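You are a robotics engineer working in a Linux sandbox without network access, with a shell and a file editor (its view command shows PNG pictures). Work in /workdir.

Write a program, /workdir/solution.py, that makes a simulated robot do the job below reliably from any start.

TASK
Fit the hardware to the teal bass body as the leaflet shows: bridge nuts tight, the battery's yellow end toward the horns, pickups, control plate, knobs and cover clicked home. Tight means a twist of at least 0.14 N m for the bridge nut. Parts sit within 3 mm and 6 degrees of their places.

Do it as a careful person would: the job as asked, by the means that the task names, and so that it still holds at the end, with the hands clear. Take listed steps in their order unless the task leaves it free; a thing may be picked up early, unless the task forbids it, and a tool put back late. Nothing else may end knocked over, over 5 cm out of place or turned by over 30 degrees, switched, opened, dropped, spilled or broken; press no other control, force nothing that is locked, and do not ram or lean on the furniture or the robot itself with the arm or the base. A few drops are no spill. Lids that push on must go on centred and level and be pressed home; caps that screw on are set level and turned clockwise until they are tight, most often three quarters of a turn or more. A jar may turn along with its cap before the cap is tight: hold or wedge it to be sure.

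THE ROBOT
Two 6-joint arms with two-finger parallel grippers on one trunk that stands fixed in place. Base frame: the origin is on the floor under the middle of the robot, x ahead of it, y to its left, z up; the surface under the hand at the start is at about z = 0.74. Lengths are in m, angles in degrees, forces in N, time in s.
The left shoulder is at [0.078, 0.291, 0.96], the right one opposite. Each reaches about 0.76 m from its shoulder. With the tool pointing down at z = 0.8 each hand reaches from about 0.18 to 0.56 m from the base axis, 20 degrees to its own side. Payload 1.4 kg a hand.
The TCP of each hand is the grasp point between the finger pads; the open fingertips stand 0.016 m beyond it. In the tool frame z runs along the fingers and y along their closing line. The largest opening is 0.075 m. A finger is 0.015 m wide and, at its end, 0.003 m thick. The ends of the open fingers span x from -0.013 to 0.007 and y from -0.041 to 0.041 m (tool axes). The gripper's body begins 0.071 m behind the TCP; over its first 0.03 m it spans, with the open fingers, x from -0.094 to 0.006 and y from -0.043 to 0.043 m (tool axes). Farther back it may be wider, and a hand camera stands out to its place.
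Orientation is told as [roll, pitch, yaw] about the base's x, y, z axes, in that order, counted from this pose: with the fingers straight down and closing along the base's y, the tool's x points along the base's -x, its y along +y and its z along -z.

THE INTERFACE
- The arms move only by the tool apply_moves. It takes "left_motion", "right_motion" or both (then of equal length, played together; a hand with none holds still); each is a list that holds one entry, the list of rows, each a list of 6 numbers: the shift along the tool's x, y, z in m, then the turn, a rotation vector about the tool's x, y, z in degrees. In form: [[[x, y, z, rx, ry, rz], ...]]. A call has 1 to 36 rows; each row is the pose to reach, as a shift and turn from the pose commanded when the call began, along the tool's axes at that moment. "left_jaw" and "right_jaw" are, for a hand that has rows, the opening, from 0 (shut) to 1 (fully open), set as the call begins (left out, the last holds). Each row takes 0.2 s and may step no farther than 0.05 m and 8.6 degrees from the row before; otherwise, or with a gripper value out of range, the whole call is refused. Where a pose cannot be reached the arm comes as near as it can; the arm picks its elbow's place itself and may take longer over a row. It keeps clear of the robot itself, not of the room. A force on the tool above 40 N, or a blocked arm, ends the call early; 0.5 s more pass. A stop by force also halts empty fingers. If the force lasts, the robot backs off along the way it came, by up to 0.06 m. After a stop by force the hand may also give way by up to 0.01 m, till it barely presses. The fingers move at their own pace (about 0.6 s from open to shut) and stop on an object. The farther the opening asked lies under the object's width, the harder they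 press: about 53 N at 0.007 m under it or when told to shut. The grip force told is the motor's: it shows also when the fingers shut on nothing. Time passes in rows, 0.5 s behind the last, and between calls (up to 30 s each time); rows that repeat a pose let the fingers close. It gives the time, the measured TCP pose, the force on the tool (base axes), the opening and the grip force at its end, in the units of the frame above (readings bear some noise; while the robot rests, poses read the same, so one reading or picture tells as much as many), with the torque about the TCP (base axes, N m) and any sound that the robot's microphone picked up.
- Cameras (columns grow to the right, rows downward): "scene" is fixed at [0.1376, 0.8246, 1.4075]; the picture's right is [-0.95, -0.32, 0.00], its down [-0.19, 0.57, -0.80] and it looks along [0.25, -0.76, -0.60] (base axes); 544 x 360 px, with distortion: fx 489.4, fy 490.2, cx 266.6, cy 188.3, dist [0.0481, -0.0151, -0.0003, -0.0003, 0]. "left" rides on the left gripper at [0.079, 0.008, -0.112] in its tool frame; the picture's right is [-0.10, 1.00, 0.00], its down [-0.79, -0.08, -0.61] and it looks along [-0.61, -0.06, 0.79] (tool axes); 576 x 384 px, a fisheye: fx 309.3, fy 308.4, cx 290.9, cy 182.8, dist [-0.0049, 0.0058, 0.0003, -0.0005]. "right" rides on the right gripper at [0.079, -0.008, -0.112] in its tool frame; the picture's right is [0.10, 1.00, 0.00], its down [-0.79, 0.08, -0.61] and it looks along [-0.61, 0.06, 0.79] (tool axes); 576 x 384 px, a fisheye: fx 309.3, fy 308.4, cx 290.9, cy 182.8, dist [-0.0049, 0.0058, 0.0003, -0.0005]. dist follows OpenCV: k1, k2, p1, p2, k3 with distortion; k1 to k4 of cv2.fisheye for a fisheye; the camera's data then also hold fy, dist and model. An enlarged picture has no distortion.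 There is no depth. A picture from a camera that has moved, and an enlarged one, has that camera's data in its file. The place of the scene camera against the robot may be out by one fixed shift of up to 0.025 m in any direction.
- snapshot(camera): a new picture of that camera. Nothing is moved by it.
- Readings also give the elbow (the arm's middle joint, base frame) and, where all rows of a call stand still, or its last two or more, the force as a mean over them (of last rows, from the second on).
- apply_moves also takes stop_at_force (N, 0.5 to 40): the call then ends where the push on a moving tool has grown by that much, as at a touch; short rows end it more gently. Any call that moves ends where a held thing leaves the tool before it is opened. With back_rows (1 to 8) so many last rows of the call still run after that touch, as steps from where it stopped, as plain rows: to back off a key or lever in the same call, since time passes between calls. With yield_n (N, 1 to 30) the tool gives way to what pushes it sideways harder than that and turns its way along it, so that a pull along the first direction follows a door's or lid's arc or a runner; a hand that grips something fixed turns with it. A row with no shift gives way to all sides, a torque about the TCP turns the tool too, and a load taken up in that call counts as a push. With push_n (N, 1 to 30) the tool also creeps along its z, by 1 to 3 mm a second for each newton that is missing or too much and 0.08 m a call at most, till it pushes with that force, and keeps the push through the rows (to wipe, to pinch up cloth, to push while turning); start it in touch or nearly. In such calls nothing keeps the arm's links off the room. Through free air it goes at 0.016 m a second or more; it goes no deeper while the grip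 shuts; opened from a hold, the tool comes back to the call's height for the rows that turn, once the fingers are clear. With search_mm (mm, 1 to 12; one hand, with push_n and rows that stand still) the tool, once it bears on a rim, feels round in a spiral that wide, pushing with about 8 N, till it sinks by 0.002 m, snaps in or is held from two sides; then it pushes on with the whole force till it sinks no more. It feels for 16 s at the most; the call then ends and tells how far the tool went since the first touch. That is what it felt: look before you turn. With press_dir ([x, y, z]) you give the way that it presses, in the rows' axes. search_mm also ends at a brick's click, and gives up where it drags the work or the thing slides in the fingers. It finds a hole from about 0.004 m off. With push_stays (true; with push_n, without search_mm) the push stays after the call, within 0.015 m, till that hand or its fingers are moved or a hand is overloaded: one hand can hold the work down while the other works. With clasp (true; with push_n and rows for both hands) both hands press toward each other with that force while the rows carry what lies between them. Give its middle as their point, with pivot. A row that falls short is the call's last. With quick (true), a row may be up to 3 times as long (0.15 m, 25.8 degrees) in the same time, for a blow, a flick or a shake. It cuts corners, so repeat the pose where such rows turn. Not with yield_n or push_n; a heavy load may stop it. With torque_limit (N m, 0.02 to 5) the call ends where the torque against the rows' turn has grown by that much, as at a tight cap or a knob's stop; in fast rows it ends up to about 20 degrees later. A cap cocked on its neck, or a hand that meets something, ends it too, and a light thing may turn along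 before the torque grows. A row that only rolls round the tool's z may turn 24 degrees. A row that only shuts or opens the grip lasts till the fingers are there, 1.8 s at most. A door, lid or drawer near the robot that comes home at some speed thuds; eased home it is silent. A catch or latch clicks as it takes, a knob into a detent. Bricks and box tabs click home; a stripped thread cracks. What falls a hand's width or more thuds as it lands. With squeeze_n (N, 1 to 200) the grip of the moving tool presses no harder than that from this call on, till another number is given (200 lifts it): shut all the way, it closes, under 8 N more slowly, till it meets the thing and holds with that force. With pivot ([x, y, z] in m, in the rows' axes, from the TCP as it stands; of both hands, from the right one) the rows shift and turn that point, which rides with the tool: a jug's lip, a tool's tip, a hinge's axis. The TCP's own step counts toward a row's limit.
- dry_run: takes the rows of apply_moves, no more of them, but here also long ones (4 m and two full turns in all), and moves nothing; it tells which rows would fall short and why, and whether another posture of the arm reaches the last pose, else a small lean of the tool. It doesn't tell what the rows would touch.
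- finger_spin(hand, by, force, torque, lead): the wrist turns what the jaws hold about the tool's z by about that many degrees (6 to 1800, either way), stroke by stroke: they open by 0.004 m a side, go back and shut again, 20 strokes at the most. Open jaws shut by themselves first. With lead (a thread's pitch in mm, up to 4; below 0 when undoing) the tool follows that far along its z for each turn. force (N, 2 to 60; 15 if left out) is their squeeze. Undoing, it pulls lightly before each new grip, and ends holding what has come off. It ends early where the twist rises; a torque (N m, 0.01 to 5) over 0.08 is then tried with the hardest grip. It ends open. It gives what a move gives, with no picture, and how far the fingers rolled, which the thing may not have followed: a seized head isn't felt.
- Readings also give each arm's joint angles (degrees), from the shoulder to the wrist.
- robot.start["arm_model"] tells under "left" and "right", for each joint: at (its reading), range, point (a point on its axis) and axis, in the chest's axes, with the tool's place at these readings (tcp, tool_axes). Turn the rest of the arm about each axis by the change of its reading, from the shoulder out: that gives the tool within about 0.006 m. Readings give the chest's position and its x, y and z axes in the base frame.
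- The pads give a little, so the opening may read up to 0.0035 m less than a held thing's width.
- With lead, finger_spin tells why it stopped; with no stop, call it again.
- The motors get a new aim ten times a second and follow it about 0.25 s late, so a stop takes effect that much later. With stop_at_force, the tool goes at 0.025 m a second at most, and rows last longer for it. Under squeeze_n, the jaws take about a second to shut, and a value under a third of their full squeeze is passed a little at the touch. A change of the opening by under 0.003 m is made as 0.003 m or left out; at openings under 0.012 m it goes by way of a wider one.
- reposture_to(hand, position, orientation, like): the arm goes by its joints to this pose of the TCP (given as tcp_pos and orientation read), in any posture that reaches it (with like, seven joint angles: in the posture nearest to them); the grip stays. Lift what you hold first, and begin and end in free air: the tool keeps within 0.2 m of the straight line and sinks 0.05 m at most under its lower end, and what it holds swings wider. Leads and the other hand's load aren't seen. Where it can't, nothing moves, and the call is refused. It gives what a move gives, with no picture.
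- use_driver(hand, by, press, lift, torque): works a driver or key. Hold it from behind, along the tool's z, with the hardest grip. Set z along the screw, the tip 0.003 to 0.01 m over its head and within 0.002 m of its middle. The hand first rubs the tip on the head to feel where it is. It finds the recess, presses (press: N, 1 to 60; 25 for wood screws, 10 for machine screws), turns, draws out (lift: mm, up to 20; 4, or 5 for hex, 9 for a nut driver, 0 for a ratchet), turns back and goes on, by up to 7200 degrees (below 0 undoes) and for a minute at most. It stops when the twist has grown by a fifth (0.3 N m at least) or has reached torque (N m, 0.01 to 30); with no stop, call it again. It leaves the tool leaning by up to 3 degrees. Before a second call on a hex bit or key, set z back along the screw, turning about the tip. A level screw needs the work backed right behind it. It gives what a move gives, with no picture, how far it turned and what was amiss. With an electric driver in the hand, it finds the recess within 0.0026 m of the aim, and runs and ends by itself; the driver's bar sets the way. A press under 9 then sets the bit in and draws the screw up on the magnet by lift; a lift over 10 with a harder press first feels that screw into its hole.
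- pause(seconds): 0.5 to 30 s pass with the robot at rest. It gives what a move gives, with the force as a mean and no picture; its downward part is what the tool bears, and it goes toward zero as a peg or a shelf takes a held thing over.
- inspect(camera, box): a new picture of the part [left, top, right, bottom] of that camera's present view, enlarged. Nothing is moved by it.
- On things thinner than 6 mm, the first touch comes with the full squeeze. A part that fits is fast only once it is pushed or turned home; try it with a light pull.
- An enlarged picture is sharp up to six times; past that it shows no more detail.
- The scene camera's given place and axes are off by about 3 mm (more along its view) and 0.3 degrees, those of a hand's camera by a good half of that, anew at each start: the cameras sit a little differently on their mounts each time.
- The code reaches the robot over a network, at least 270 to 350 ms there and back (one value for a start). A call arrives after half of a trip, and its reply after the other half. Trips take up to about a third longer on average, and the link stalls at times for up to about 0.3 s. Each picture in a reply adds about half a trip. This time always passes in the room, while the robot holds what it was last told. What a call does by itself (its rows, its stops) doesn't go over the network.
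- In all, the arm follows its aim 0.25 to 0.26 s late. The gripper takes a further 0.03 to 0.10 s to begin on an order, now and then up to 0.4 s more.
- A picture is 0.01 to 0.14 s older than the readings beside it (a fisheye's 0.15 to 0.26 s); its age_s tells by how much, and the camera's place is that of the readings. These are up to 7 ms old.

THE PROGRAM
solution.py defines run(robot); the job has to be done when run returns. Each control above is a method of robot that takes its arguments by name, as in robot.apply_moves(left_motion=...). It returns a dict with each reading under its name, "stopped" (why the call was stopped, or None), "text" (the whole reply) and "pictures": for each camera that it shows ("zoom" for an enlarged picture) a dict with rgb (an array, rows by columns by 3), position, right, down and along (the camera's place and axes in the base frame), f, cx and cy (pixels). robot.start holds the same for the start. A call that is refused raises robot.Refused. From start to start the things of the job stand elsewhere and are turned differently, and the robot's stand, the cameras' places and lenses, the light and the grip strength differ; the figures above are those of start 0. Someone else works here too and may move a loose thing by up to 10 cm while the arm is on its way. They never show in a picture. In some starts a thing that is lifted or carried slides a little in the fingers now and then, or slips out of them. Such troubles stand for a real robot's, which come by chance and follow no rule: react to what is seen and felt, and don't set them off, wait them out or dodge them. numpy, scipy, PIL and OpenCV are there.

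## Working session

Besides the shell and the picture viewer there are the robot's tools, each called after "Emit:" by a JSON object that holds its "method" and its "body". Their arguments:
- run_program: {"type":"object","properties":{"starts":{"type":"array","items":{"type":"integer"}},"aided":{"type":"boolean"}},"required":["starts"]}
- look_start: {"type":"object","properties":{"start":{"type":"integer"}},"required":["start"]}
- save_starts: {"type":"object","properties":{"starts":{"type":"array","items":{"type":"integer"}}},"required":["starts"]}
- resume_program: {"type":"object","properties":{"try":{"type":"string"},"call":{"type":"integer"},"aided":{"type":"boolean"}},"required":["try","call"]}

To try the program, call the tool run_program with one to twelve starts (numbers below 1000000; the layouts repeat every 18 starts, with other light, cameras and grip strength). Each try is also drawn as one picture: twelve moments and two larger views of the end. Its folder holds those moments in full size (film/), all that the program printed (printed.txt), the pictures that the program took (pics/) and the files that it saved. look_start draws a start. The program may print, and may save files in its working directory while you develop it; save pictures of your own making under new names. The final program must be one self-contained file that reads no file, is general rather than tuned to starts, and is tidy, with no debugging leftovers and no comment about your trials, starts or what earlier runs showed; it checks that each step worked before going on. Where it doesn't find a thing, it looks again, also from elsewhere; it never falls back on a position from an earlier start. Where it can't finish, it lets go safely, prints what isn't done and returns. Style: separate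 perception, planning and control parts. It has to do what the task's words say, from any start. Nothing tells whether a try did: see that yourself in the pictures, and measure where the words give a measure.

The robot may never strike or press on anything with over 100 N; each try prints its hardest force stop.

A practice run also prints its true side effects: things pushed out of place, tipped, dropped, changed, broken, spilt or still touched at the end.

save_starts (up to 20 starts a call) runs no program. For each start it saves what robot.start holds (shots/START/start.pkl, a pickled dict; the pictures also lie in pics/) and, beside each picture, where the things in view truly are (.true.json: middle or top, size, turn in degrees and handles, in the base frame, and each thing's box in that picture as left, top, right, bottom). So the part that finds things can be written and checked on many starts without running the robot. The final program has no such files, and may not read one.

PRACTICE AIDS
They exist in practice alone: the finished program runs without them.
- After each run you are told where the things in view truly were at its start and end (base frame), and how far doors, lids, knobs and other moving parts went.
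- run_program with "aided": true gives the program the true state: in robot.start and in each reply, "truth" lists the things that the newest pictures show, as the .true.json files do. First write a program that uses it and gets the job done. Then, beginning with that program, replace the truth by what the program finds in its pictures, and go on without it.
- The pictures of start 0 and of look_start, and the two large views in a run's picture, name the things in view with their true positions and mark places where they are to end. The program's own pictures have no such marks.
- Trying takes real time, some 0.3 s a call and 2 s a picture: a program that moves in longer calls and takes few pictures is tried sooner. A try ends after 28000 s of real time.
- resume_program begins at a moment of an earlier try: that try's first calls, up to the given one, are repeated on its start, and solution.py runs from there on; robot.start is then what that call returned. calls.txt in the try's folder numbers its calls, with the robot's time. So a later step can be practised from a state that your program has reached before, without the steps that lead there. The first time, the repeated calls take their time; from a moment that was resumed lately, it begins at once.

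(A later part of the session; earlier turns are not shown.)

```bash
cd /workdir && cat src/60_terrain.py src/64_grasps.py
```

```text
# ======================================================================================
# Planning: room for the arm
# ======================================================================================

class Terrain:
    """The height of what stands in each cell of the workplace."""

    GRID = Grid(0.002)

    def __init__(self, heights):
        self.heights, self.cache = heights, {}

    @classmethod
    def around(cls, mat, body):
        """The table, the mat, the leaflet, the robot's platform and the bare body."""
        table = np.full(cls.GRID.shape, TABLE_TOP, np.float32)
        ground = cls(table).plus([(MAT, mat), (LEAFLET, mat), (SURROUNDINGS, mat),
                                  (PLATFORM, np.eye(4))])
        along = unit(np.gradient(BODY_OUTLINE, axis=0))
        outline = BODY_OUTLINE + BODY_FILLET * along[:, ::-1] * [1, -1]
        for points, depth in [(outline, 0)] + [(c, 0.01) for c in CAVITIES + [NECK_POCKET]]:
            cls.GRID.fill(ground.heights, apply(body, layers(points, 0) * MM), body[2, 3] - depth)
        return ground.plus([(BODY, body)])

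    def plus(self, placed):
        """This terrain with some shapes standing in it."""
        heights, grid = self.heights.copy(), self.GRID
        for shape, pose in placed:
            for solid in shape.solids:
                corners, pad = apply(pose, solid.corners), solid.radius + grid.cell
                (x0, y0), (x1, y1) = (grid.index(p) for p in (corners.min(0) - pad,
                                                              corners.max(0) + pad))
                places = grid.place(np.stack(np.mgrid[x0:x1 + 1, y0:y1 + 1], -1))
                planes = solid.planes @ inverse(pose)
                rise = np.where(np.abs(planes[:, 2]) < 1e-6, 1e-6, planes[:, 2])
                spare = 0.4 * grid.cell * np.linalg.norm(planes[:, :2], axis=1)
                levels = (spare - planes[:, 3] - places @ planes[:, :2].T) / rise
                top = np.where(rise > 0, levels, np.inf).min(-1)
                inside = top >= np.where(rise < 0, levels, -np.inf).max(-1)
                patch = heights[x0:x1 + 1, y0:y1 + 1]
                patch[inside] = np.maximum(patch, top)[inside]
        return Terrain(heights)

    def height(self, points, radius=0.0):
        """The greatest height within that radius of each point."""
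        cells = round(radius / self.GRID.cell)
        if cells not in self.cache:
            pool = 1 if cells < 5 else 2 if cells < 12 else 4
            heights = cv2.dilate(self.heights, np.ones((pool, pool), np.uint8), anchor=(0, 0))
            disc = cv2.getStructuringElement(cv2.MORPH_ELLIPSE, (2 * (cells // pool) + 1,) * 2)
            self.cache[cells] = Grid(pool * self.GRID.cell), cv2.dilate(heights[::pool, ::pool], disc)
        grid, heights = self.cache[cells]
        return heights[grid.index(points)]

    def clears(self, points, radius, rise=None):
        """Whether all points of each set keep that far from the terrain, sideways and upward."""
        return (points[..., 2] - self.height(points, radius)
                > (radius if rise is None else rise)).all(-1)

    def hides(self, eyes, points):
        """Whether the terrain stands in the way from an eye to a point."""
        share = np.linspace(0.17, 0.95, 22)[:, None] ** 2
        way = points[..., None, :] + (eyes - points)[..., None, :] * share
        return (way[..., 2] < self.height(way) - 0.002).any(-1)

    def level_room(self, height):
        """For each cell, how far the ground around it stays level at that height."""
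        even = (np.abs(self.heights - height) < 0.001).astype(np.uint8)
        return cv2.distanceTransform(even, cv2.DIST_L2, 5) * self.GRID.cell


def dotted(corners, spacing):
    """Points along a line through these corners (mm)."""
    return MM * np.vstack([np.linspace(a, b, 2 + int(np.linalg.norm(np.subtract(b, a)) / spacing))
                           for a, b in zip(corners, corners[1:])])


FINGER_END = np.vstack([dotted([(7, top, -10), (7, tip, 16), (-7, tip, 16), (-25, top, -10)], 4)
                        for tip, top in ((0, 0), (2.4, 6.8))]
                       + [dotted([(0, 3, 12), (-9, 6.8, -10)], 5)])
FINGER_ROOT = np.vstack([dotted([(7, y2, -60), (7, y1, -27), (7, y0, -12), (-27, y0, -12),
                                 (-41, y1, -27), (-70, y2, -41), (-95, y2, -44)], 9)
                         for y0, y1, y2 in ((0, 1, 3), (7, 13.5, 24))])
HAND_BLOCK = np.vstack([dotted([(7, 45, z), (7, -45, z), (-95, -45, z), (-95, 45, z), (7, 45, z)],
                               14) for z in (-60, -82)])
CAMERA_STALK = dotted([(85, 0, -121), (0, 0, -125)], 20)
HAND_MOTOR = dotted([(-44, 0, -105), (-44, 0, -180)], 25)


def finger_points(tools, points, opening):
    half = np.asarray(opening, float).reshape(-1, 1, 1) / 2 * tools[:, None, :3, 1]
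    return np.concatenate([apply(tools, points) + half,
                           apply(tools, points * [1, -1, 1]) - half], 1)


def hand_fits(terrain, tools, opening, margin=0.0):
    """Whether the hand is clear at each of these poses; the fingertips may come very near."""
    opening = np.broadcast_to(opening, len(tools))
    fits = np.ones(len(tools), bool)
    for points, on_finger, radius, rise in (
            (CAMERA_STALK, False, 0.02, 0.02), (HAND_MOTOR, False, 0.038, 0.035),
            (FINGER_END, True, 0.002, 0.0012), (FINGER_ROOT, True, 0.006, 0.004),
            (HAND_BLOCK, False, 0.008, 0.006)):
        placed = (finger_points(tools[fits], points, opening[fits]) if on_finger
                  else apply(tools[fits], points))
        fits[fits] = terrain.clears(placed, radius + margin, rise + margin)
    return fits


def arm_fits(terrain, arm, q, opening, margin=0.0, load=None):
    """Whether the arm can stand at each of these true angles, clear of everything."""
    fits = arm.slack(q) > 2
    elbow, wrist, palm, tools = arm.links(q[fits])
    share = np.linspace(0, 1, 6)[:, None]
    fore = wrist[:, None, :3, 3] * (1 - share) + elbow[:, None, :3, 3] * share
    motor = apply(palm, np.array([(-0.065, 0, 0), (-0.03, 0, 0), (0, 0, -0.035)]))
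    free = terrain.clears(np.concatenate([fore, motor], 1), 0.038 + margin)
    upper = elbow[:, None, :3, 3] * share + arm.base * (1 - share)
    outliers = apply(tools, np.array([CAMERA_STALK[0], (0, 0, 0), (-0.09, 0, -0.06)]))
    free &= np.linalg.norm(upper[:, :, None] - outliers[:, None], axis=-1).min((1, 2)) > 0.08
    if load is not None:
        free &= terrain.clears(apply(tools, load), 0.004 + margin, margin)
    free[free] = hand_fits(terrain, tools[free], np.broadcast_to(opening, len(q))[fits][free],
                           margin)
    fits[fits] = free
    return fits


def between(first, last, step=2.0):
    return np.linspace(first, last, 2 + int(np.abs(last - first).max() / step))


def plan_route(terrain, arm, start, goal, opening, load=None, margin=0.012):
    """Angles by which the arm passes from start to goal; near either end it may come closer."""
    ends = arm.forward(np.array([start, goal]))

    def free(first, last):
        q = between(first, last, 1.5)
        away = np.min([np.abs(q - end).max(1) for end in (start, goal)], 0)
        return (arm_fits(terrain, arm, q[away > 8], opening, margin, load).all()
                and arm_fits(terrain, arm, q[(away > 2) & (away <= 8)], opening, 0, load).all())

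    if free(start, goal):
        return [start, goal]
    rng = np.random.default_rng(0)
    stops = []
    for end, q in zip(ends, (start, goal)):
        inward = unit((arm.base - end[:3, 3]) * [1, 1, 0])
        moves = np.array([up * Z + back * inward for up in (0.03, 0.06, 0.1, 0.15)
                          for back in (0, 0.05, -0.05)])
        moves = np.vstack([moves, -np.outer((0.04, 0.08), end[:3, 2])])
        raised = arm.solve(shift(moves) @ end)
        stops.append([q] + [r for r in raised[arm_fits(terrain, arm, raised, opening, margin, load)]
                            if free(q, r)])
    ways = [[start, a, b, goal] for a in stops[0] for b in stops[1]]
    for spread in (0, 15, 30):
        if spread:
            ways = [[start, a, (a + b) / 2 + rng.normal([0, -10, 0, 0, 0, 0], spread), b, goal]
                    for a, b in ([ends[rng.integers(len(ends))] for ends in stops]
                                 for _ in range(120))]
        for way in sorted(ways, key=lambda way: np.linalg.norm(np.diff(way, axis=0), axis=1).sum()):
            if all(free(a, b) for a, b in zip(way[1:-2], way[2:-1])):
                return way
    raise Trouble("no clear way for the arm")


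def travel(first, last):
    return np.abs((last - first) * [1, 1, 1, 0.7, 0.7, 0.4]).max(-1) / 100


def sight_options(terrain, arm, lens, targets, distances, margin, rng, count=2500):
    """Random postures that aim the hand's camera at the targets, and what each shows of them.

    The lens is a view of the open hand's camera, placed in the tool's frame.
    """
    aims = targets[rng.integers(len(targets), size=(3, count))].mean(0)
    lean = turn(Z, rng.uniform(0, 360, count)) @ turn(X, 50 * np.sqrt(rng.random(count)))
    aside = turn(Y, rng.normal(0, 8, count)) @ turn(X, rng.uniform(-20, -6, count))
    cameras = (shift(aims) @ lean @ shift(0, 0, rng.uniform(*distances, count)) @ DOWN
               @ turn(Z, rng.uniform(0, 360, count)) @ aside)
    q = arm.solve(cameras @ inverse(lens.pose))
    keep = (arm.slack(q) > 6) & arm_fits(terrain, arm, q, OPEN, margin)
    q, cameras = q[keep][:400], cameras[keep][:400]
    pixels = lens.project(apply(lens.pose @ inverse(cameras), targets))
    shown = ((pixels > 12) & (pixels < lens.size - 12)).all(-1)
    column, row = np.clip(pixels, 0, lens.size - 1).astype(int).transpose(2, 0, 1)
    eyes = cameras[:, None, :3, 3]
    shown &= lens.clear()[row, column] & ~terrain.hides(eyes, targets[None])
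    return q, shown, eyes - targets


# ======================================================================================
# Planning: grasps, and the way of a part to its seat
# ======================================================================================

PAD = MM * np.array([(x, 0, z) for z in np.arange(15, -11, -1.3)
                     for x in np.arange(6.5, -6.9 - 0.715 * (15 - z), -1.3)])


@dataclass
class Grasps:
    """Poses of the tool in a part's frame, the widths that they hold and how poorly."""
    tool: np.ndarray
    width: np.ndarray
    cost: np.ndarray


@cache
def grasps_of(kind):
    rows = []
    for line, width, points in kind.grips:
        for side, point, bite in product((1, -1), points, (3.5, 7, 12)):
            start = np.roll(line, 1)
            tools = (shift(np.array(point) * MM) @ frame(np.cross(side * line, start), side * line, start)
                     @ turn(Y, np.arange(0, 360, 7.5)) @ shift(0, 0, bite * MM - TIP))
            touch = kind.shape.depth(finger_points(tools, PAD, (width - 1.4) * MM)) > 0
            touch = touch.reshape(len(tools), 2, -1)
            count = touch.sum(2)
            middle = touch @ PAD / np.maximum(count, 1)[..., None]
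            spread = np.sqrt((touch * ((PAD - middle[:, :, None]) ** 2).sum(-1)).sum(2)
                             / np.maximum(count, 1)).min(1)
            weight = apply(inverse(tools), kind.middle[None])[:, 0]
            lever = np.linalg.norm((weight - middle.mean(1))[:, ::2], axis=1)
            hand = np.concatenate([apply(tools, HAND_BLOCK)] + [
                finger_points(tools, np.vstack([FINGER_END, FINGER_ROOT]), (width + more) * MM)
                for more in (1, 9)], 1)
            clear = kind.shape.depth(hand).max(1) < -0.3 * MM
            cost = (2.5 * MM + 0.08 * lever) / np.maximum(spread, 1e-5) + 1.2 / bite
            for k in np.flatnonzero(clear & (count.min(1) >= 8) & (cost < 3)):
                rows.append((tools[k], width * MM, cost[k]))
    return Grasps(*(np.array(column) for column in zip(*rows)))


def upward(tools):
    """The steepest direction along which the fingers can come and go without sweeping sideways."""
    line = tools[..., :3, 1]
    return unit(Z - line * line[..., 2:])


def stance_costs(terrain, arm, tools, opening, hover):
    """How awkward it is to come down to each pose from so far above it; infinite if it can't be."""
    costs = np.full(len(tools), np.inf)
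    opening = np.broadcast_to(opening, len(tools))
    keep = np.flatnonzero((np.abs(tools[:, 2, 1]) < 0.55) & (tools[:, 2, 2] < 0.1))
    q = arm.solve(tools[keep])
    above = arm.solve(shift(upward(tools[keep]) * hover) @ tools[keep])
    slack = np.minimum(arm.slack(q), arm.slack(above))
    fits = slack > 3
    fits[fits] = arm_fits(terrain, arm, q[fits], opening[keep][fits])
    fits[fits] = arm_fits(terrain, arm, above[fits], opening[keep][fits], 0.004)
    keep, q, slack = keep[fits], q[fits], slack[fits]
    snug = ~hand_fits(terrain, tools[keep], opening[keep], 0.002)
    tilt = angle(tools[keep, :3, 2], -Z)
    costs[keep] = (4 / slack + (tilt / 55) ** 2 + 3 * np.abs(tools[keep, 2, 1]) + 0.8 * snug)
    return costs


def best_stances(terrain, arm, kind, poses, spare, hover, tips=(0,)):
    """For each pose of a part and each grasp, the cost and the pose of the best stance.

    The part's twins count as the same pose. It may be held tipped about the closing line.
    """
    grasps = grasps_of(kind)
    tools = poses[:, None, None] @ kind.twins[None, None] @ grasps.tool[None, :, None]
    held = inverse(grasps.tool)[None, :, None]
    tipped = []
    for tip in tips:
        turned = tools @ turn(Y, tip)
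        if tip:
            before, after = (apply(t @ held, kind.shape.hull[::3]) for t in (tools, turned))
            move = (before - after).mean(-2)
            move[..., 2] = before[..., 2].min(-1) - after[..., 2].min(-1)
            turned = shift(move) @ turned
        tipped.append(turned)
    tools = np.concatenate(tipped, 2)
    opening = np.broadcast_to(grasps.width[:, None] + spare, tools.shape[:3])
    costs = stance_costs(terrain, arm, tools.reshape(-1, 4, 4), opening.ravel(), hover)
    costs = costs.reshape(tools.shape[:3]) + np.repeat(np.abs(tips), len(kind.twins)) / 6
    best = costs.argmin(2)[..., None]
    return (np.take_along_axis(costs, best, 2)[..., 0],
            np.take_along_axis(tools, best[..., None, None], 2)[:, :, 0])


@dataclass
class Carry:
    """Take a part with the tool at one pose, and bring it to another."""
    hand: str
    width: float
    spare: float
    pick: np.ndarray
    grasp: np.ndarray
    place: np.ndarray
    final: bool
    cost: float


def plan_carry(terrain, arms, part, seat):
    kind, grasps, best = part.kind, grasps_of(part.kind), None
    for hand, arm in arms.items():
        seat_cost, seat_tool = best_stances(terrain, arm, kind, seat[None], 0.004, 0.03)
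        for spare, extra in ((0.011, 0), (0.006, 1.0)):
            cost, tool = best_stances(terrain, arm, kind, part.pose[None], spare, 0.035)
            total = cost[0] + 1.5 * seat_cost[0] + grasps.cost + extra
            k = total.argmin()
            if np.isfinite(total[k]) and (best is None or total[k] < best.cost):
                best = Carry(hand, grasps.width[k], spare, tool[0, k], grasps.tool[k],
                             seat_tool[0, k], True, total[k])
    return best
```

```bash
cd /workdir && cat src/70_control.py src/76_bench.py
```

```text
# ======================================================================================
# Control: one arm with its hand and camera
# ======================================================================================

class Link:
    """The robot, and its latest readings."""

    def __init__(self, robot):
        self.robot, self.readings = robot, robot.start

    def call(self, control, **arguments):
        try:
            reply = getattr(self.robot, control)(**arguments)
        except self.robot.Refused as refusal:
            raise Trouble(f"{control} was refused: {refusal}") from None
        if "left_tcp_pos" in reply:
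            self.readings = reply
        return reply


class Arm:
    """Moves are given as true poses or angles, and sent as steps from what the arm reads."""

    def __init__(self, link, hand):
        self.link, self.hand = link, hand
        self.kinematics = Kinematics(link.robot.start, hand)
        self.mount, self.white = np.eye(4), np.ones(3)
        self.load = None
        self.lens = None
        self.first = link.robot.start["pictures"][hand]
        self.set_mount(np.eye(4))

    def reading(self, name):
        return np.array(self.link.readings[f"{self.hand}_{name}"], float)

    @property
    def read(self):
        pose = shift(self.reading("tcp_pos"))
        pose[:3, :3] = Rotation.from_euler("xyz", self.reading("orientation"), True).as_matrix()
        return pose @ DOWN

    @property
    def angles(self):
        q = self.kinematics.ideal.solve(self.read)
        if not np.isfinite(q).all():
            q = np.delete(self.reading("joint angles"), 2)
        return q + self.kinematics.error(q)

    @property
    def tool(self):
        return self.kinematics.forward(self.angles)

    @property
    def opening(self):
        return float(self.reading("width"))

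    def set_mount(self, mount):
        """Take over how the camera truly sits, against the place that is told for it."""
        start, self.link.readings = self.link.readings, self.link.robot.start
        self.mount = mount
        self.lens = self.view(self.first)
        self.lens.pose = self.lens.local
        self.link.readings = start

    def view(self, picture):
        view = View(picture)
        view.hand, view.read, view.white = self.hand, self.read, self.white
        view.local = self.mount @ inverse(view.read) @ view.pose
        view.pose = self.tool @ view.local
        view.blockers = [(shape, inverse(view.local) @ pose)
                         for shape, pose in hand_solids(self.opening)]
        return view

    def snapshot(self):
        return self.view(self.link.call("snapshot", camera=self.hand)["pictures"][self.hand])

    def enlarge(self, points, border=0.0):
        """An enlarged picture of these points and so much around them."""
        tool = self.tool
        local = apply(inverse(tool), points)
        pixels = self.lens.project(local)
        low, high, size = pixels.min(0), pixels.max(0), self.lens.size
        half = 0.55 * (high - low).max() + border * self.lens.scale(local.mean(0))
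        half = int(np.clip(half, size[0] / 12, size[1] / 2 - 2))
        x, y = np.clip((low + high) / 2, half, size - half - 1).astype(int).tolist()
        reply = self.link.call("inspect", camera=self.hand,
                               box=[x - half, y - half, x + half, y + half])
        return self.view(reply["pictures"]["zoom"])

    def send(self, rows, opening=None, **options):
        if opening is not None:
            options[f"{self.hand}_jaw"] = float(np.clip(opening / OPEN, 0, 1))
        motion = [np.round(rows, 6).tolist()]
        return self.link.call("apply_moves", **{f"{self.hand}_motion": motion}, **options)

    def rest(self, rows=1, opening=None, **options):
        return self.send(np.zeros((rows, 6)), opening, **options)

    def follow(self, way, stride=0.04, sweep=7.0, settle=1, **options):
        """Pass through a close sequence of true angles, in rows of at most that size."""
        poses = self.kinematics.read_pose(np.asarray(way))
        if not np.isfinite(poses).all():
            raise Trouble("a pose is out of reach")
        cost = [max(d / stride, a / sweep) for d, a in map(gap, poses, poses[1:])]
        run = np.r_[0, np.cumsum(cost)] + np.arange(len(poses)) * 1e-9
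        marks = np.linspace(0, run[-1], 1 + int(np.ceil(run[-1])))[1:]
        q = np.stack([np.interp(marks, run, column) for column in np.transpose(way)], -1)
        origin, poses = self.read, list(self.kinematics.read_pose(q))
        while True:
            count = next((k for k, pose in enumerate(poses)
                          if k >= 36 - settle or gap(origin, pose)[1] > 150), len(poses))
            rows = [twist(inverse(origin) @ pose) for pose in poses[:count]]
            origin, poses = poses[count - 1], poses[count:]
            reply = self.send(rows + rows[-1:] * (0 if poses else settle), **options)
            if reply["stopped"] or not poses:
                return reply

    def glide(self, target, **options):
        """Move the tool straight to this pose."""
        start = self.tool
        move = twist(inverse(start) @ target)
        count = 2 + int(max(np.linalg.norm(move[:3]) / 0.01, np.linalg.norm(move[3:]) / 3))
        poses = np.array([start @ untwist(share * move) for share in np.linspace(0, 1, count)])
        return self.follow(self.kinematics.solve(poses), **options)

    def settle_at(self, target, within=0.0007, tries=5):
        """Correct the pose until the readings tell that the tool is there."""
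        for count in range(tries):
            tool = self.tool
            miss = (target - tool)[:3, 3] * [1, 1, 0.5]
            if np.linalg.norm(miss) < within and gap(tool, target)[1] < 0.8:
                break
            share = 1.0 if count == 0 else 0.75
            self.glide(tool @ untwist(share * twist(inverse(tool) @ target)), stride=0.015, settle=2)

    def push(self, force, rows=6, **options):
        """Creep straight down until the tool presses with that force."""
        return self.rest(rows, push_n=force, press_dir=(-self.tool[2, :3]).round(4).tolist(),
                         **options)

    def go(self, terrain, goal, opening=None, margin=0.012):
        """Travel to these true angles, clear of the terrain."""
        if opening is not None and abs(opening - self.opening) > 0.004:
            self.rest(2, opening)
        way = plan_route(terrain, self.kinematics, self.angles, goal, self.opening, self.load,
                         margin)
        reply = self.follow(np.vstack([between(a, b) for a, b in zip(way, way[1:])]), settle=2)
        if reply["stopped"]:
            raise Trouble(f"the {self.hand} arm was stopped: {reply['stopped']}")


# ======================================================================================
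# Control: looking over the workplace
# ======================================================================================

PARKED = np.array([-50.0, -10, 115, 75, 90, 0])


class Bench:
    """What is known of the workplace, and the moves that find it out."""

    def __init__(self, robot):
        self.link = Link(robot)
        self.arms = {hand: Arm(self.link, hand) for hand in HANDS}
        self.rng = np.random.default_rng(0)
        self.body = self.mat = self.bare = None
        self.loose, self.fitted = [], []

    def settle(self, body, mat):
        self.mat = level(mat, MAT_TOP)
        self.body = level(body, BODY_TOP)
        self.bare = Terrain.around(self.mat, self.body)

    def terrain(self, without=None):
        return self.bare.plus([(part.kind.shape, part.pose) for part in self.loose + self.fitted
                               if part is not without])

    def use(self, hand, margin=0.012):
        """That arm, with the other one out of its way."""
        for other in self.arms.values():
            if other.hand != hand and np.abs(other.angles - PARKED).max() > 12:
                other.go(self.terrain(), PARKED, margin=margin)
        return self.arms[hand]

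    def find_body(self):
        """A first place for the body: from the first pictures, or else by looking around."""
        for arm in self.arms.values():
            fit = sight_body([arm.view(arm.first)], None, 0, 0)
            if fit:
                return fit.pose
        high = Terrain(np.full(Terrain.GRID.shape, TABLE_TOP + 0.12, np.float32))
        self.bare = high.plus([(PLATFORM, np.eye(4))])
        for hand, reach, inward in product(HANDS, (0.25, 0.33), (45, 10)):
            arm = self.use(hand)
            out = turn(Z, -arm.kinematics.side * inward)
            tool = shift(arm.kinematics.base + 0.03 * Z) @ out @ shift(reach, 0, 0) @ DOWN
            arm.go(self.bare, arm.kinematics.solve(tool), OPEN)
            fit = sight_body([arm.snapshot()], None, 0, 0)
            if fit:
                return fit.pose
        raise Trouble("the bass body is not to be seen")

    def measure_mount(self, arm):
        views = []
        for opening in (0.025, OPEN):
            arm.rest(4, opening)
            view = arm.enlarge(apply(arm.tool, [(0, y, 0) for y in (-0.04, 0.04)]))
            view.pose, view.blockers = view.local, []
            views.append((view, arm.opening))
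        arm.set_mount(fit_mount(views) @ arm.mount)

    def sight_from_afar(self, arm, postures):
        """Look at the body from a posture that is unlike the earlier ones."""
        margin = 0.03 if len(postures) > 1 else 0.05
        targets = apply(self.body, BODY.point[::20])
        q, shown, _ = sight_options(self.bare, arm.kinematics, arm.lens, targets, (0.2, 0.34),
                                    margin, self.rng)
        if not len(q):
            raise Trouble("the body is out of the arm's sight")
        unlike = np.min([np.linalg.norm((q - p) * [0.3, 1, 1, 1, 1, 0.5], axis=1)
                         for p in postures], 0) if postures else 100 - 30 * travel(arm.angles, q)
        arm.go(self.bare, q[np.argmax(unlike * np.minimum(shown.mean(1), 0.75) ** 3)], OPEN, margin)
        if not postures:
            self.measure_mount(arm)
        postures.append(arm.angles)
        view = arm.snapshot()
        return view, sight_body([view], self.body, *((15, 4) if len(postures) < 3 else (4, 1)))

    def calibrate(self, looks=7):
        """Measure both arms' errors against the body, and find the mat."""
        kinematics = {hand: arm.kinematics for hand, arm in self.arms.items()}
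        sightings, views = [], []
        for hand in HANDS:
            arm, postures = self.use(hand, 0.04), []
            for _ in range(looks):
                view, fit = self.sight_from_afar(arm, postures)
                if fit:
                    tool = arm.tool
                    sightings.append(Sighting(hand, arm.kinematics.ideal.solve(view.read),
                                              inverse(tool) @ fit.pose, fit.information))
                    views.append((view, inverse(fit.pose) @ view.pose))
                    body, misses = calibrate(kinematics, sightings, self.body)
                    self.settle(body, guess_mat(body))
        for view, against_body in views:
            view.pose = self.body @ against_body
        views = [view for view, _ in views]
        for hand, arm in self.arms.items():
            own = [view for view in views if view.hand == hand]
            arm.white = mat_colour(own, self.body)
            for view in own:
                view.balance(arm.white)
        self.settle(self.body, fit_mat(views, self.body).pose)
```

```bash
cd /workdir && cat dev/build.py dev/d_base.py dev/d_xlib.py dev/d_x2.py dev/off.py dev/mo2.py dev/util.py
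```

```text
import glob,sys
parts=sorted(glob.glob('/workdir/src/*.py'))
text=''.join(open(p).read() for p in parts).rstrip()+'\n'
open('/workdir/dev/lib.py','w').write(text)
if len(sys.argv)>1:
    extra='' if sys.argv[1]=='final' else '\n\n'+''.join(open(f'/workdir/dev/{a}').read() for a in sys.argv[1:])
    open('/workdir/solution.py','w').write(text+extra)
import pickle,time,sys,os,glob,json
np.set_printoptions(suppress=True,precision=2,linewidth=190)
KINDS={k.name:k for k in LEAFLET_ORDER}
TRUE_NAMES={'bass bridge':BRIDGE,'string saddle':SADDLE,'bass battery':BATTERY,'wide pickup':WIDE_PICKUP,'slim pickup':SLIM_PICKUP,'bridge nut':NUT,'control plate':PLATE,'dome knob':KNOB,'battery cover':COVER}
def mm6(p): return twist(p)*[1e3,1e3,1e3,1,1,1]
class Dev:
    """robot wrapper that counts calls"""
    def __init__(s,robot,start=None,n=0): s._r=robot;s.start=start or robot.start;s.Refused=robot.Refused;s.n=n;s.truth=None
    def __getattr__(s,name):
        def f(**k):
            s.n+=1;r=getattr(s._r,name)(**k)
            if r.get('truth'): s.truth=r['truth']
            return r
        return f
def skey(r): return '%.1f_%s'%(r['time'],'_'.join('%d'%round(1e4*x) for x in list(r['left_tcp_pos'])+list(r['right_tcp_pos'])))
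class P(pickle.Pickler):
    def persistent_id(s,o):
        if isinstance(o,Kind): return ('kind',o.name)
        if isinstance(o,Dev): return ('robot',)
        if isinstance(o,Terrain): return ('none',)
        if isinstance(o,Shape):
            for n,x in dict(globals(),**{'F%d'%i:f for i,f in FINGERS.items()}).items():
                if x is o: return ('shape',n)
        if isinstance(o,type) and o.__name__ in globals() and globals()[o.__name__] is o: return ('shape',o.__name__)
class U(pickle.Unpickler):
    def persistent_load(s,p):
        if p[0]=='kind': return KINDS[p[1]]
        if p[0]=='robot': return s.robot
        if p[0]=='shape': return dict(globals(),**{'F%d'%i:f for i,f in FINGERS.items()})[p[1]]
def checkpoint(b,label,extra=None):
    r=b.link.robot;b.link.call('pause',seconds=.5)
    with open('/workdir/dev/states/%s.pkl'%skey(b.link.readings),'wb') as f:
        pickle.dump((r.start,r.n),f);P(f).dump((b,extra))
    print('CHECKPOINT',label,'call',r.n,'t',b.link.readings['time'])
def restore(robot):
    key=np.array(skey(robot.start).split('_'),float)
    if key[0]<1: return None,None
    fs=sorted(glob.glob('/workdir/dev/states/*.pkl'),key=os.path.getmtime)[::-1]
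    d=[np.abs(np.array(os.path.basename(f)[:-4].split('_'),float)-key).sum() for f in fs];p=fs[int(np.argmin(d))];print('restore',skey(robot.start),p,min(d))
    with open(p,'rb') as f:
        start,n=pickle.load(f);u=U(f);u.robot=Dev(robot,start,n);b,extra=u.load()
    b.link.readings=robot.start;b.settle(b.body,b.mat);return b,extra
def layout_truth(start):
    best=None
    for s in range(18):
        d={}
        for c in ['scene','left','right']:
            for t in json.load(open(f'/workdir/shots/{s}/pics/000_{c}.true.json'))['things']: d[(t['name'],tuple(t['centre']))]=t
        tr=start['truth'];tr=tr['things'] if isinstance(tr,dict) else tr
        n=sum((t['name'],tuple(t['centre'])) in d for t in tr)
        if best is None or n>best[0]: best=(n,list(d.values()))
    return best[1]
def truth_parts(b,things):
    t=[t for t in things if t['name']=='bass body'][0]
    fix=b.body@shift(-.0016,-.0029,-.0095)@inverse(shift(*t['centre'][:2],.7825)@turn(Z,t['yaw']));out=[]
    for t in things:
        if t['name'] in TRUE_NAMES:
            k=TRUE_NAMES[t['name']];out.append(Part(k,fix@shift(t['centre'])@turn(Z,t['yaw'])@turn(X,t['tilt'])@shift(-k.middle)))
    return out
def pic(name,v,items,blockers=()):
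    im=(255*(v.rgb/255)**.8).astype(np.uint8).copy();cols=[(255,0,255),(0,255,0),(255,60,0),(0,160,255)]
    for k,(shape,pose) in enumerate(items):
        Q=apply(pose,shape.edges(apply(inverse(pose),v.eye)).points);Q=Q[v.shows(Q,0,blockers)]
        for p in v.project(Q): cv2.circle(im,(int(p[0]*16),int(p[1]*16)),14,cols[k%4],-1,cv2.LINE_AA,4)
    pic.n=getattr(pic,'n',0)+1
    pickle.dump(({k:x for k,x in vars(v).items() if k not in('cache','blockers')},[p for _,p in v.blockers],[p for _,p in items]),open('v_%03d_%s.pkl'%(pic.n,name),'wb'))
    cv2.putText(im,name,(3,20),0,.7,(255,255,0),2);cv2.imwrite('o_%03d_%s.png'%(pic.n,name),im[...,::-1])
def brief(r):
    t=r['text'];keep=[l for l in t.split('\n') if not any(l.startswith(x) for x in('left','right','chest','time','truth'))]
    return ' / '.join(keep)[:300]
HOSTS={SADDLE:BRIDGE,KNOB:PLATE}
def pick(b,part,c):
    arm=b.use(c.hand);T=b.terrain();k=part.kind
    hover=shift(upward(c.pick)*.035)@c.pick
    arm.go(T,arm.kinematics.solve(hover),c.width+c.spare,.008)
    v=arm.enlarge(part.hull,.012)
    f=fit_shape(k.shape,part.pose,[v],doubt((4,4,.7),(.3,.3,4)),(6,4,3,2,1.5,1,.7,.5),pivot=part.centre)
    print(' refit',mm6(inverse(part.pose)@f.pose),round(f.support,2));pic('pre',v,[(k.shape,f.pose)])
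    tool=f.pose@inverse(part.pose)@c.pick;part.pose=f.pose
    arm.glide(shift(upward(tool)*.006)@tool,stride=.015);arm.settle_at(tool)
    print(' at',mm6(inverse(tool)@arm.tool))
    r=arm.rest(3,0);print(' width',arm.opening,arm.reading('grasp_force'))
    held=inverse(arm.tool)@tool@inverse(c.grasp);held=shift(0,-apply(held,c.grasp[:3,3])[1],0)@held
    arm.glide(shift(0,0,.04)@arm.tool,stride=.015,settle=2);b.loose.remove(part)
    v=arm.enlarge(apply(arm.tool@held,k.shape.hull),.008)
    f=fit_shape(k.shape,arm.tool@held,[v],doubt((1,.5,.5),(.5,1,.5),arm.tool),(3,2,1.5,1,.7,.5),pivot=arm.tool[:3,3])
    new=inverse(arm.tool)@f.pose;print(' inhand',mm6(new@inverse(held)),round(f.support,2),'sd',np.sqrt(np.diag(np.linalg.inv(f.information+doubt(50,50))))*[1e3,1e3,1e3,57,57,57]);pic('held',v,[(k.shape,f.pose)])
    arm.load=apply(new,k.shape.hull);return arm,new
def nearest_twin(k,seat,pose):
    if k.round: return shift(seat[:3,3])@swing(pose[:3,2],seat[:3,2])@spin(pose)
    return min(seat@k.twins,key=lambda p:gap(p,pose)[1])
def look(b,arm,k,held,seat,tag='seat'):
    v=arm.enlarge(np.vstack([apply(seat,k.shape.hull),apply(arm.tool@held,k.shape.hull)]),.025)
    f=fit_shape(k.shape,arm.tool@held,[v],doubt((.5,.5,.2),(.3,.3,.5),arm.tool),(1.5,1,.7,.5),pivot=arm.tool[:3,3])
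    new=inverse(arm.tool)@f.pose
    bl=[(p.kind.shape,p.pose,.001) for p in b.fitted]+[(k.shape,f.pose,.001)]
    g=fit_shape(BODY,b.body,[v],doubt(1.5,.25),(4,3,2,1.5,1,.7,.5),pivot=seat[:3,3],blockers=bl)
    s2=g.pose@inverse(b.body)@seat
    if k in HOSTS:
        h=[p for p in b.fitted if p.kind is HOSTS[k]][0];nom=g.pose@h.kind.seat(0)
        hf=fit_shape(h.kind.shape,nom,[v],doubt((.6,.6,.3),(.2,.2,.7)),(2,1.5,1,.7,.5),blockers=[x for x in bl if x[0] is not h.kind.shape]+[(BODY_BLOCK,g.pose,-.0005)])
        print('  host',mm6(inverse(nom)@hf.pose),round(hf.support,2));s2=hf.pose@inverse(nom)@s2;pic('host',v,[(h.kind.shape,hf.pose)],[(k.shape,f.pose,0)])
    b.seen=g.pose
    print(' look held',mm6(new@inverse(held)),round(f.support,2),'seat',mm6(inverse(seat)@s2),round(g.support,2),round(g.length,2));pic(tag,v,[(BODY,g.pose),(k.shape,f.pose)])
    return new,s2
def bring(b,k,n,part):
    seat=b.body@k.seat(n);t0=time.time()
    c=plan_carry(b.terrain(part),{h:a.kinematics for h,a in b.arms.items()},part,shift(0,0,k.let_go*MM)@seat)
    print('==',k.name,c.hand,c.width,'cost %.2f'%c.cost,'tilts',angle(c.pick[:3,2],-Z).round(),angle(c.place[:3,2],-Z).round(),'plan %.1f s'%(time.time()-t0))
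    arm,held=pick(b,part,c)
    seat=nearest_twin(k,seat,c.place@held)
    arm.go(b.terrain(),arm.kinematics.solve(shift(0,0,(k.entry+12)*MM)@seat@inverse(held)),None,.008)
    held,s2=look(b,arm,k,held,seat)
    up=shift(0,0,(k.entry+3)*MM)@s2
    arm.settle_at(up@inverse(held),.0003,4);print(' off',mm6(inverse(up)@arm.tool@held))
    held,s2=look(b,arm,k,held,seat);up=shift(0,0,(k.entry+3)*MM)@s2
    print(' off',mm6(inverse(up)@arm.tool@held))
    arm.settle_at(up@inverse(held),.0003,4);print(' off',mm6(inverse(up)@arm.tool@held))
    return arm,held,s2
def down(arm,held,seat,step,n,fmax=25):
    f0=None
    for i in range(n):
        r=arm.send([np.r_[arm.read[:3,:3].T@(-Z*step),0,0,0]]*3);F=arm.reading('force');f0=F if f0 is None else f0
        print('  ',mm6(inverse(seat)@arm.tool@held),F,brief(r))
        if F[2]-f0[2]>fmax or r['stopped']: break
def say(tag,arm,r,seat,held):
    print('  ',tag,mm6(inverse(seat)@arm.tool@held),arm.reading('force'),'t',r['time'],r['stopped'] or '',brief(r))
def tru(b,k):
    b.link.call('snapshot',camera='scene')
    print('   truth',[{a:x for a,x in t.items() if a not in('name','size','box')} for t in b.link.robot.truth or [] if TRUE_NAMES.get(t['name']) is k and t['centre'][2]>.78])
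def tip_press(b,arm,k,seat,forces,top):
    arm.glide(shift(0,0,.025)@arm.tool,stride=.015);arm.rest(4,0)
    tool=spin(arm.tool);p=apply(seat,[0,0,top*MM]);tool=shift(p+.006*Z)@tool@shift(0,0,-TIP)
    arm.settle_at(tool,.001,3)
    for f in forces:
        r=arm.push(f,8);say('tip %d'%f,arm,r,seat,shift(0,0,TIP)@inverse(spin(tool))@spin(seat)@shift(0,0,-top*MM))
    r=arm.push(1,15);print('   relax',arm.reading('force'));arm.glide(shift(0,0,.04)@arm.tool,stride=.015);arm.rest(3,OPEN)
def insert(b,arm,k,held,seat,forces=(15,30),tips=(15,30)):
    r=arm.push(5,10);say('push 5',arm,r,seat,held)
    if (arm.tool@held-seat)[2,3]>(k.entry-2.5)*MM:
        r=arm.push(8,6,search_mm=3);say('search',arm,r,seat,held)
    for f in forces:
        r=arm.push(f,8);say('push %d'%f,arm,r,seat,held)
    r=arm.push(1,15);say('relax',arm,r,seat,held)
    pic('in',arm.enlarge(apply(seat,k.shape.hull),.02),[(k.shape,arm.tool@held)]);tru(b,k)
    r=arm.rest(3,arm.opening+.006);arm.load=None;say('open',arm,r,seat,held)
    if tips: tip_press(b,arm,k,seat,tips,k.shape.hull[:,2].max()/MM)
    else: arm.glide(shift(0,0,.03)@arm.tool,stride=.015);arm.rest(3,OPEN)
    v=arm.enlarge(apply(seat,k.shape.hull),.025)
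    f=fit_shape(k.shape,seat,[v],doubt((1,1,4),1),(4,3,2,1.5,1,.7,.5),blockers=[(BODY_BLOCK,b.body,0)]);print('   after',mm6(inverse(seat)@f.pose),round(f.support,2))
    pic('after',v,[(k.shape,f.pose)],[(BODY_BLOCK,b.body,0)]);tru(b,k)
    b.fitted.append(Part(k,f.pose))
def easiest(b,k): return min([p for p in b.loose if p.kind is k],key=lambda p:angle(p.pose[:3,2],Z))

def send_poses(arm,tools,**o):
    K=arm.kinematics;P=K.read_pose(K.solve(np.array(tools)));origin=inverse(arm.read)
    return arm.send([twist(origin@p) for p in P],**o)
def wiggle(arm,tool,top,bottom,radius,n=24):
    t=np.arange(n);z=np.interp(t,[0,n*.4,n],[top,bottom,bottom]);r=np.interp(t,[0,n*.25,n*.8,n-2,n],[0,0,radius,0,0])
    return send_poses(arm,shift(r*np.cos(t*1.2),r*np.sin(t*1.2),z)@tool)
def run(robot):
    b,_=restore(robot);arm=b.arms['left']
    k=NUT
    arm,held,seat=bring(b,k,0,easiest(b,k));checkpoint(b,'nut above',(arm.hand,held,seat))
    tool=seat@inverse(held);e=k.entry*MM
    for off in [(2.5,0),(0,-2.5),(-1.5,0),(0,1.5),(0,0)]:
        t=shift(off[0]*MM,off[1]*MM,0)@tool
        arm.settle_at(shift(0,0,e+.003)@t,.0005);a=mm6(inverse(seat)@arm.tool@held)[:3]
        r=wiggle(arm,t,e+.003,e-.007,.0015);print(off,a,end='');say('wig',arm,r,seat,held);tru(b,k)
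        if off!=(0,0): arm.glide(shift(0,0,.012)@arm.tool)
    checkpoint(b,'nut on',(arm.hand,held,seat))
    pic('nut',arm.enlarge(apply(seat,k.shape.hull),.02),[(k.shape,arm.tool@held)])
    about=lambda a:shift(seat[:3,3])@turn(Z,a)@shift(-seat[:3,3])
    A=np.arange(-240,241,7.5);t=arm.tool
    ok=arm_fits(b.terrain(),arm.kinematics,arm.kinematics.solve(np.array([about(a)@t for a in A])),.03);print(A[ok])
    for i in range(3):
        t=arm.tool
        r=send_poses(arm,[about(a)@t for a in np.r_[np.arange(-6,-61,-6),-60]],torque_limit=.2);say('turn',arm,r,seat,held);print(arm.reading('ft_torque'));tru(b,k)
        arm.rest(2,.03);t=arm.tool;r=send_poses(arm,[about(a)@t for a in np.r_[np.arange(7.5,61,7.5),60]]);tru(b,k);arm.rest(2,0)
    pic('nut',arm.enlarge(apply(seat,k.shape.hull),.02),[(k.shape,arm.tool@held)])
"""load a checkpoint offline"""
import sys,glob,os,types
sys.path.insert(0,'/workdir/dev')
exec(open('/workdir/dev/lib.py').read());exec(open('/workdir/dev/d_base.py').read())
def load(t):
    p=sorted(glob.glob('/workdir/dev/states/%s*.pkl'%t),key=os.path.getmtime)[-1]
    with open(p,'rb') as f:
        start,n=pickle.load(f);u=U(f);u.robot=Dev(types.SimpleNamespace(start=start,Refused=Exception),start,n);b,extra=u.load()
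    b.settle(b.body,b.mat);return b,extra
import sys,glob,cv2,numpy as np
fs=[f for p in sys.argv[3:] for f in sorted(glob.glob(p))];n=int(sys.argv[1]);s=int(sys.argv[2])
ims=[]
for f in fs:
    i=cv2.imread(f);k=s/max(i.shape[:2]);i=cv2.resize(i,None,fx=k,fy=k,interpolation=cv2.INTER_AREA);o=np.zeros((s,s,3),np.uint8);o[:i.shape[0],:i.shape[1]]=i[:s,:s];ims.append(o)
while len(ims)%n: ims.append(ims[0]*0)
cv2.imwrite('/tmp/a.png',np.vstack([np.hstack(ims[i:i+n]) for i in range(0,len(ims),n)]));print(len(fs))
import pickle,json,cv2,numpy as np,time
from lib import *
np.set_printoptions(suppress=True,precision=2,linewidth=170)
def save(p,im): cv2.imwrite(p,np.ascontiguousarray(im[...,::-1]))
def tile(ims,cols,size=None):
    if size: ims=[cv2.resize(i,size,interpolation=cv2.INTER_AREA) for i in ims]
    ims=list(ims)
    while len(ims)%cols: ims.append(ims[0]*0)
    return np.vstack([np.hstack(ims[i:i+cols]) for i in range(0,len(ims),cols)])
def overlay(v,items,scale=1,gamma=.8,text=None,crop=None,blockers=()):
    im=cv2.resize((255*(v.rgb/255)**gamma).astype(np.uint8),None,fx=scale,fy=scale,interpolation=cv2.INTER_CUBIC)
    cols=[(255,0,255),(0,255,0),(255,60,0),(0,160,255)]
    for k,(shape,pose) in enumerate(items):
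        P=apply(pose,shape.edges(apply(inverse(pose),v.eye)).points);P=P[v.shows(P,0,blockers)]
        for p in (v.project(P)+.5)*scale-.5: cv2.circle(im,(int(p[0]*16),int(p[1]*16)),10,cols[k%4],-1,cv2.LINE_AA,4)
    if text: cv2.putText(im,text,(3,18),0,.6,(255,255,0),2)
    return im
def rectify(v,F,xr,yr,res):
    xs=np.arange(xr[0],xr[1],res);ys=np.arange(yr[1],yr[0],-res)
    X_,Y_=np.meshgrid(xs,ys);P=apply(F,np.stack([X_,Y_,0*X_],-1))
    return cv2.remap(v.rgb,v.project(P).astype(np.float32),None,cv2.INTER_LINEAR)
def grid(im,xr,yr,res,step=0.02):
    im=im.copy()
    for x in np.arange(np.ceil(xr[0]/step)*step,xr[1],step):
        u=int(round((x-xr[0])/res));cv2.line(im,(u,0),(u,im.shape[0]),(255,0,255),1);cv2.putText(im,'%d'%round(x*1000),(u+2,12),0,.4,(255,255,0))
    for y in np.arange(np.ceil(yr[0]/step)*step,yr[1],step):
        u=int(round((yr[1]-y)/res));cv2.line(im,(0,u),(im.shape[1],u),(255,0,255),1);cv2.putText(im,'%d'%round(y*1000),(2,u-2),0,.4,(255,255,0))
    return im
def start_of(s): return pickle.load(open(f'/workdir/shots/{s%18}/start.pkl','rb'))
def truth_of(s):
    d={}
    for c in ['scene','left','right']:
        for t in json.load(open(f'/workdir/shots/{s%18}/pics/000_{c}.true.json'))['things']: d[(t['name'],tuple(t['centre']))]=t
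    return list(d.values())
def read_pose(r,h):
    T=shift(r[h+'_tcp_pos']);T[:3,:3]=Rotation.from_euler('xyz',r[h+'_orientation'],degrees=True).as_matrix();return T@DOWN
def refine_params(make,p0,groups,sig=None,iters=3,span=.8,verbose=True):
    """groups: list of [views, pose, prior(6x6), blockers]; fits shape parameters (mm) and poses together"""
    from scipy.spatial import cKDTree
    names=list(p0);p=np.array([p0[k] for k in names],float);first=p.copy()
    sg=np.array([(sig or {}).get(k,2.) for k in names])
    for g in groups: g.append(g[1].copy()) if len(g)==4 else None
    for it in range(iters):
        shape=make(**dict(zip(names,p)));alts=[make(**dict(zip(names,p+.1*e))) for e in np.eye(len(p))]
        H=np.diag(sg**-2.);b=(first-p)/sg**2;sup=[]
        for g in groups:
            views,pose,prior,bl,guess=g
            f=fit_shape(shape,guess,views,prior,(span*1.5,span),blockers=bl,start=pose);g[1]=pose=f.pose;sup.append(f.support)
            Js=[];rs=[];ws=[]
            for v in views:
                m=match_edges(v,shape,pose,span*MM,pose[:3,3],bl)
                if not m: continue
                def dist(sh):
                    e=sh.edges(apply(inverse(pose),v.eye));P=apply(pose,e.points);uv=v.project(P);t=unit(v.project(P+1e-4*e.along@pose[:3,:3].T)-uv)
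                    n=t[:,::-1]*[1,-1];sc=v.scale(pose[:3,3])*sh.step*2
                    key=lambda uv,n:np.c_[uv,sc*(n[:,0]**2-n[:,1]**2),sc*2*n[:,0]*n[:,1]]
                    d,i=cKDTree(key(uv,n)).query(key(m.pixels,m.normal))
                    return ((uv[i]-m.pixels)*n[i]).sum(1)*np.sign((n[i]*m.normal).sum(1))
                D=np.array([dist(a) for a in alts]).T/.1;D[abs(D)>2*MM*v.scale(pose[:3,3])]=0
                o=m.strength*np.exp(-.5*(m.offset/(max(2.5*m.grain,.3*span*MM*v.scale(pose[:3,3]))))**2);k=o.argmax(1);i=np.arange(len(k))
                Js.append(np.c_[D,m.slope]);rs.append(m.offset[i,k]);ws.append(o[i,k]*m.weight/m.grain**2)
            if not Js: continue
            J=np.vstack(Js);r=np.concatenate(rs);w=np.concatenate(ws);A=(J*w[:,None]).T@J;c=J.T@(w*r);n=len(p)
            dm=np.r_[pose[:3,3]-guess[:3,3],np.radians(twist(pose@inverse(guess))[3:])]
            A[n:,n:]+=prior;c[n:]-=prior@dm;S=A[:n,n:]@np.linalg.inv(A[n:,n:])
            H+=A[:n,:n]-S@A[n:,:n];b+=c[:n]-S@c[n:]
        p+=np.linalg.solve(H,b)
    if verbose: print('support %.2f'%np.mean(sup),' '.join('%s=%.2f(%.2f)'%(k,v,s) for k,v,s in zip(names,p,np.sqrt(np.diag(np.linalg.inv(H))))))
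    return dict(zip(names,p))
def hand_view(pic,r,h,kin=None,mount=np.eye(4),opening=None):
    v=View(pic);A=read_pose(r,h);C=mount@inverse(A)@v.pose
    v.hand,v.read=h,A;v.local=C
    v.pose=(kin.true_pose(A) if kin else A)@C
    v.blockers=[(s,inverse(C)@p) for s,p in hand_solids(r[h+'_width'])]
    return v
def unstrip(d):
    v=View.__new__(View);v.__dict__.update(d);v.cache={}
    v.blockers=[(s,inverse(v.local)@p) for s,p in hand_solids(OPEN)];return v
import glob
def logs(pattern): return {int(p.split('start')[1].split('/')[0]):pickle.load(open(p,'rb')) for p in sorted(glob.glob(f'/workdir/runs/{pattern}_start*/log.pkl'))}
```

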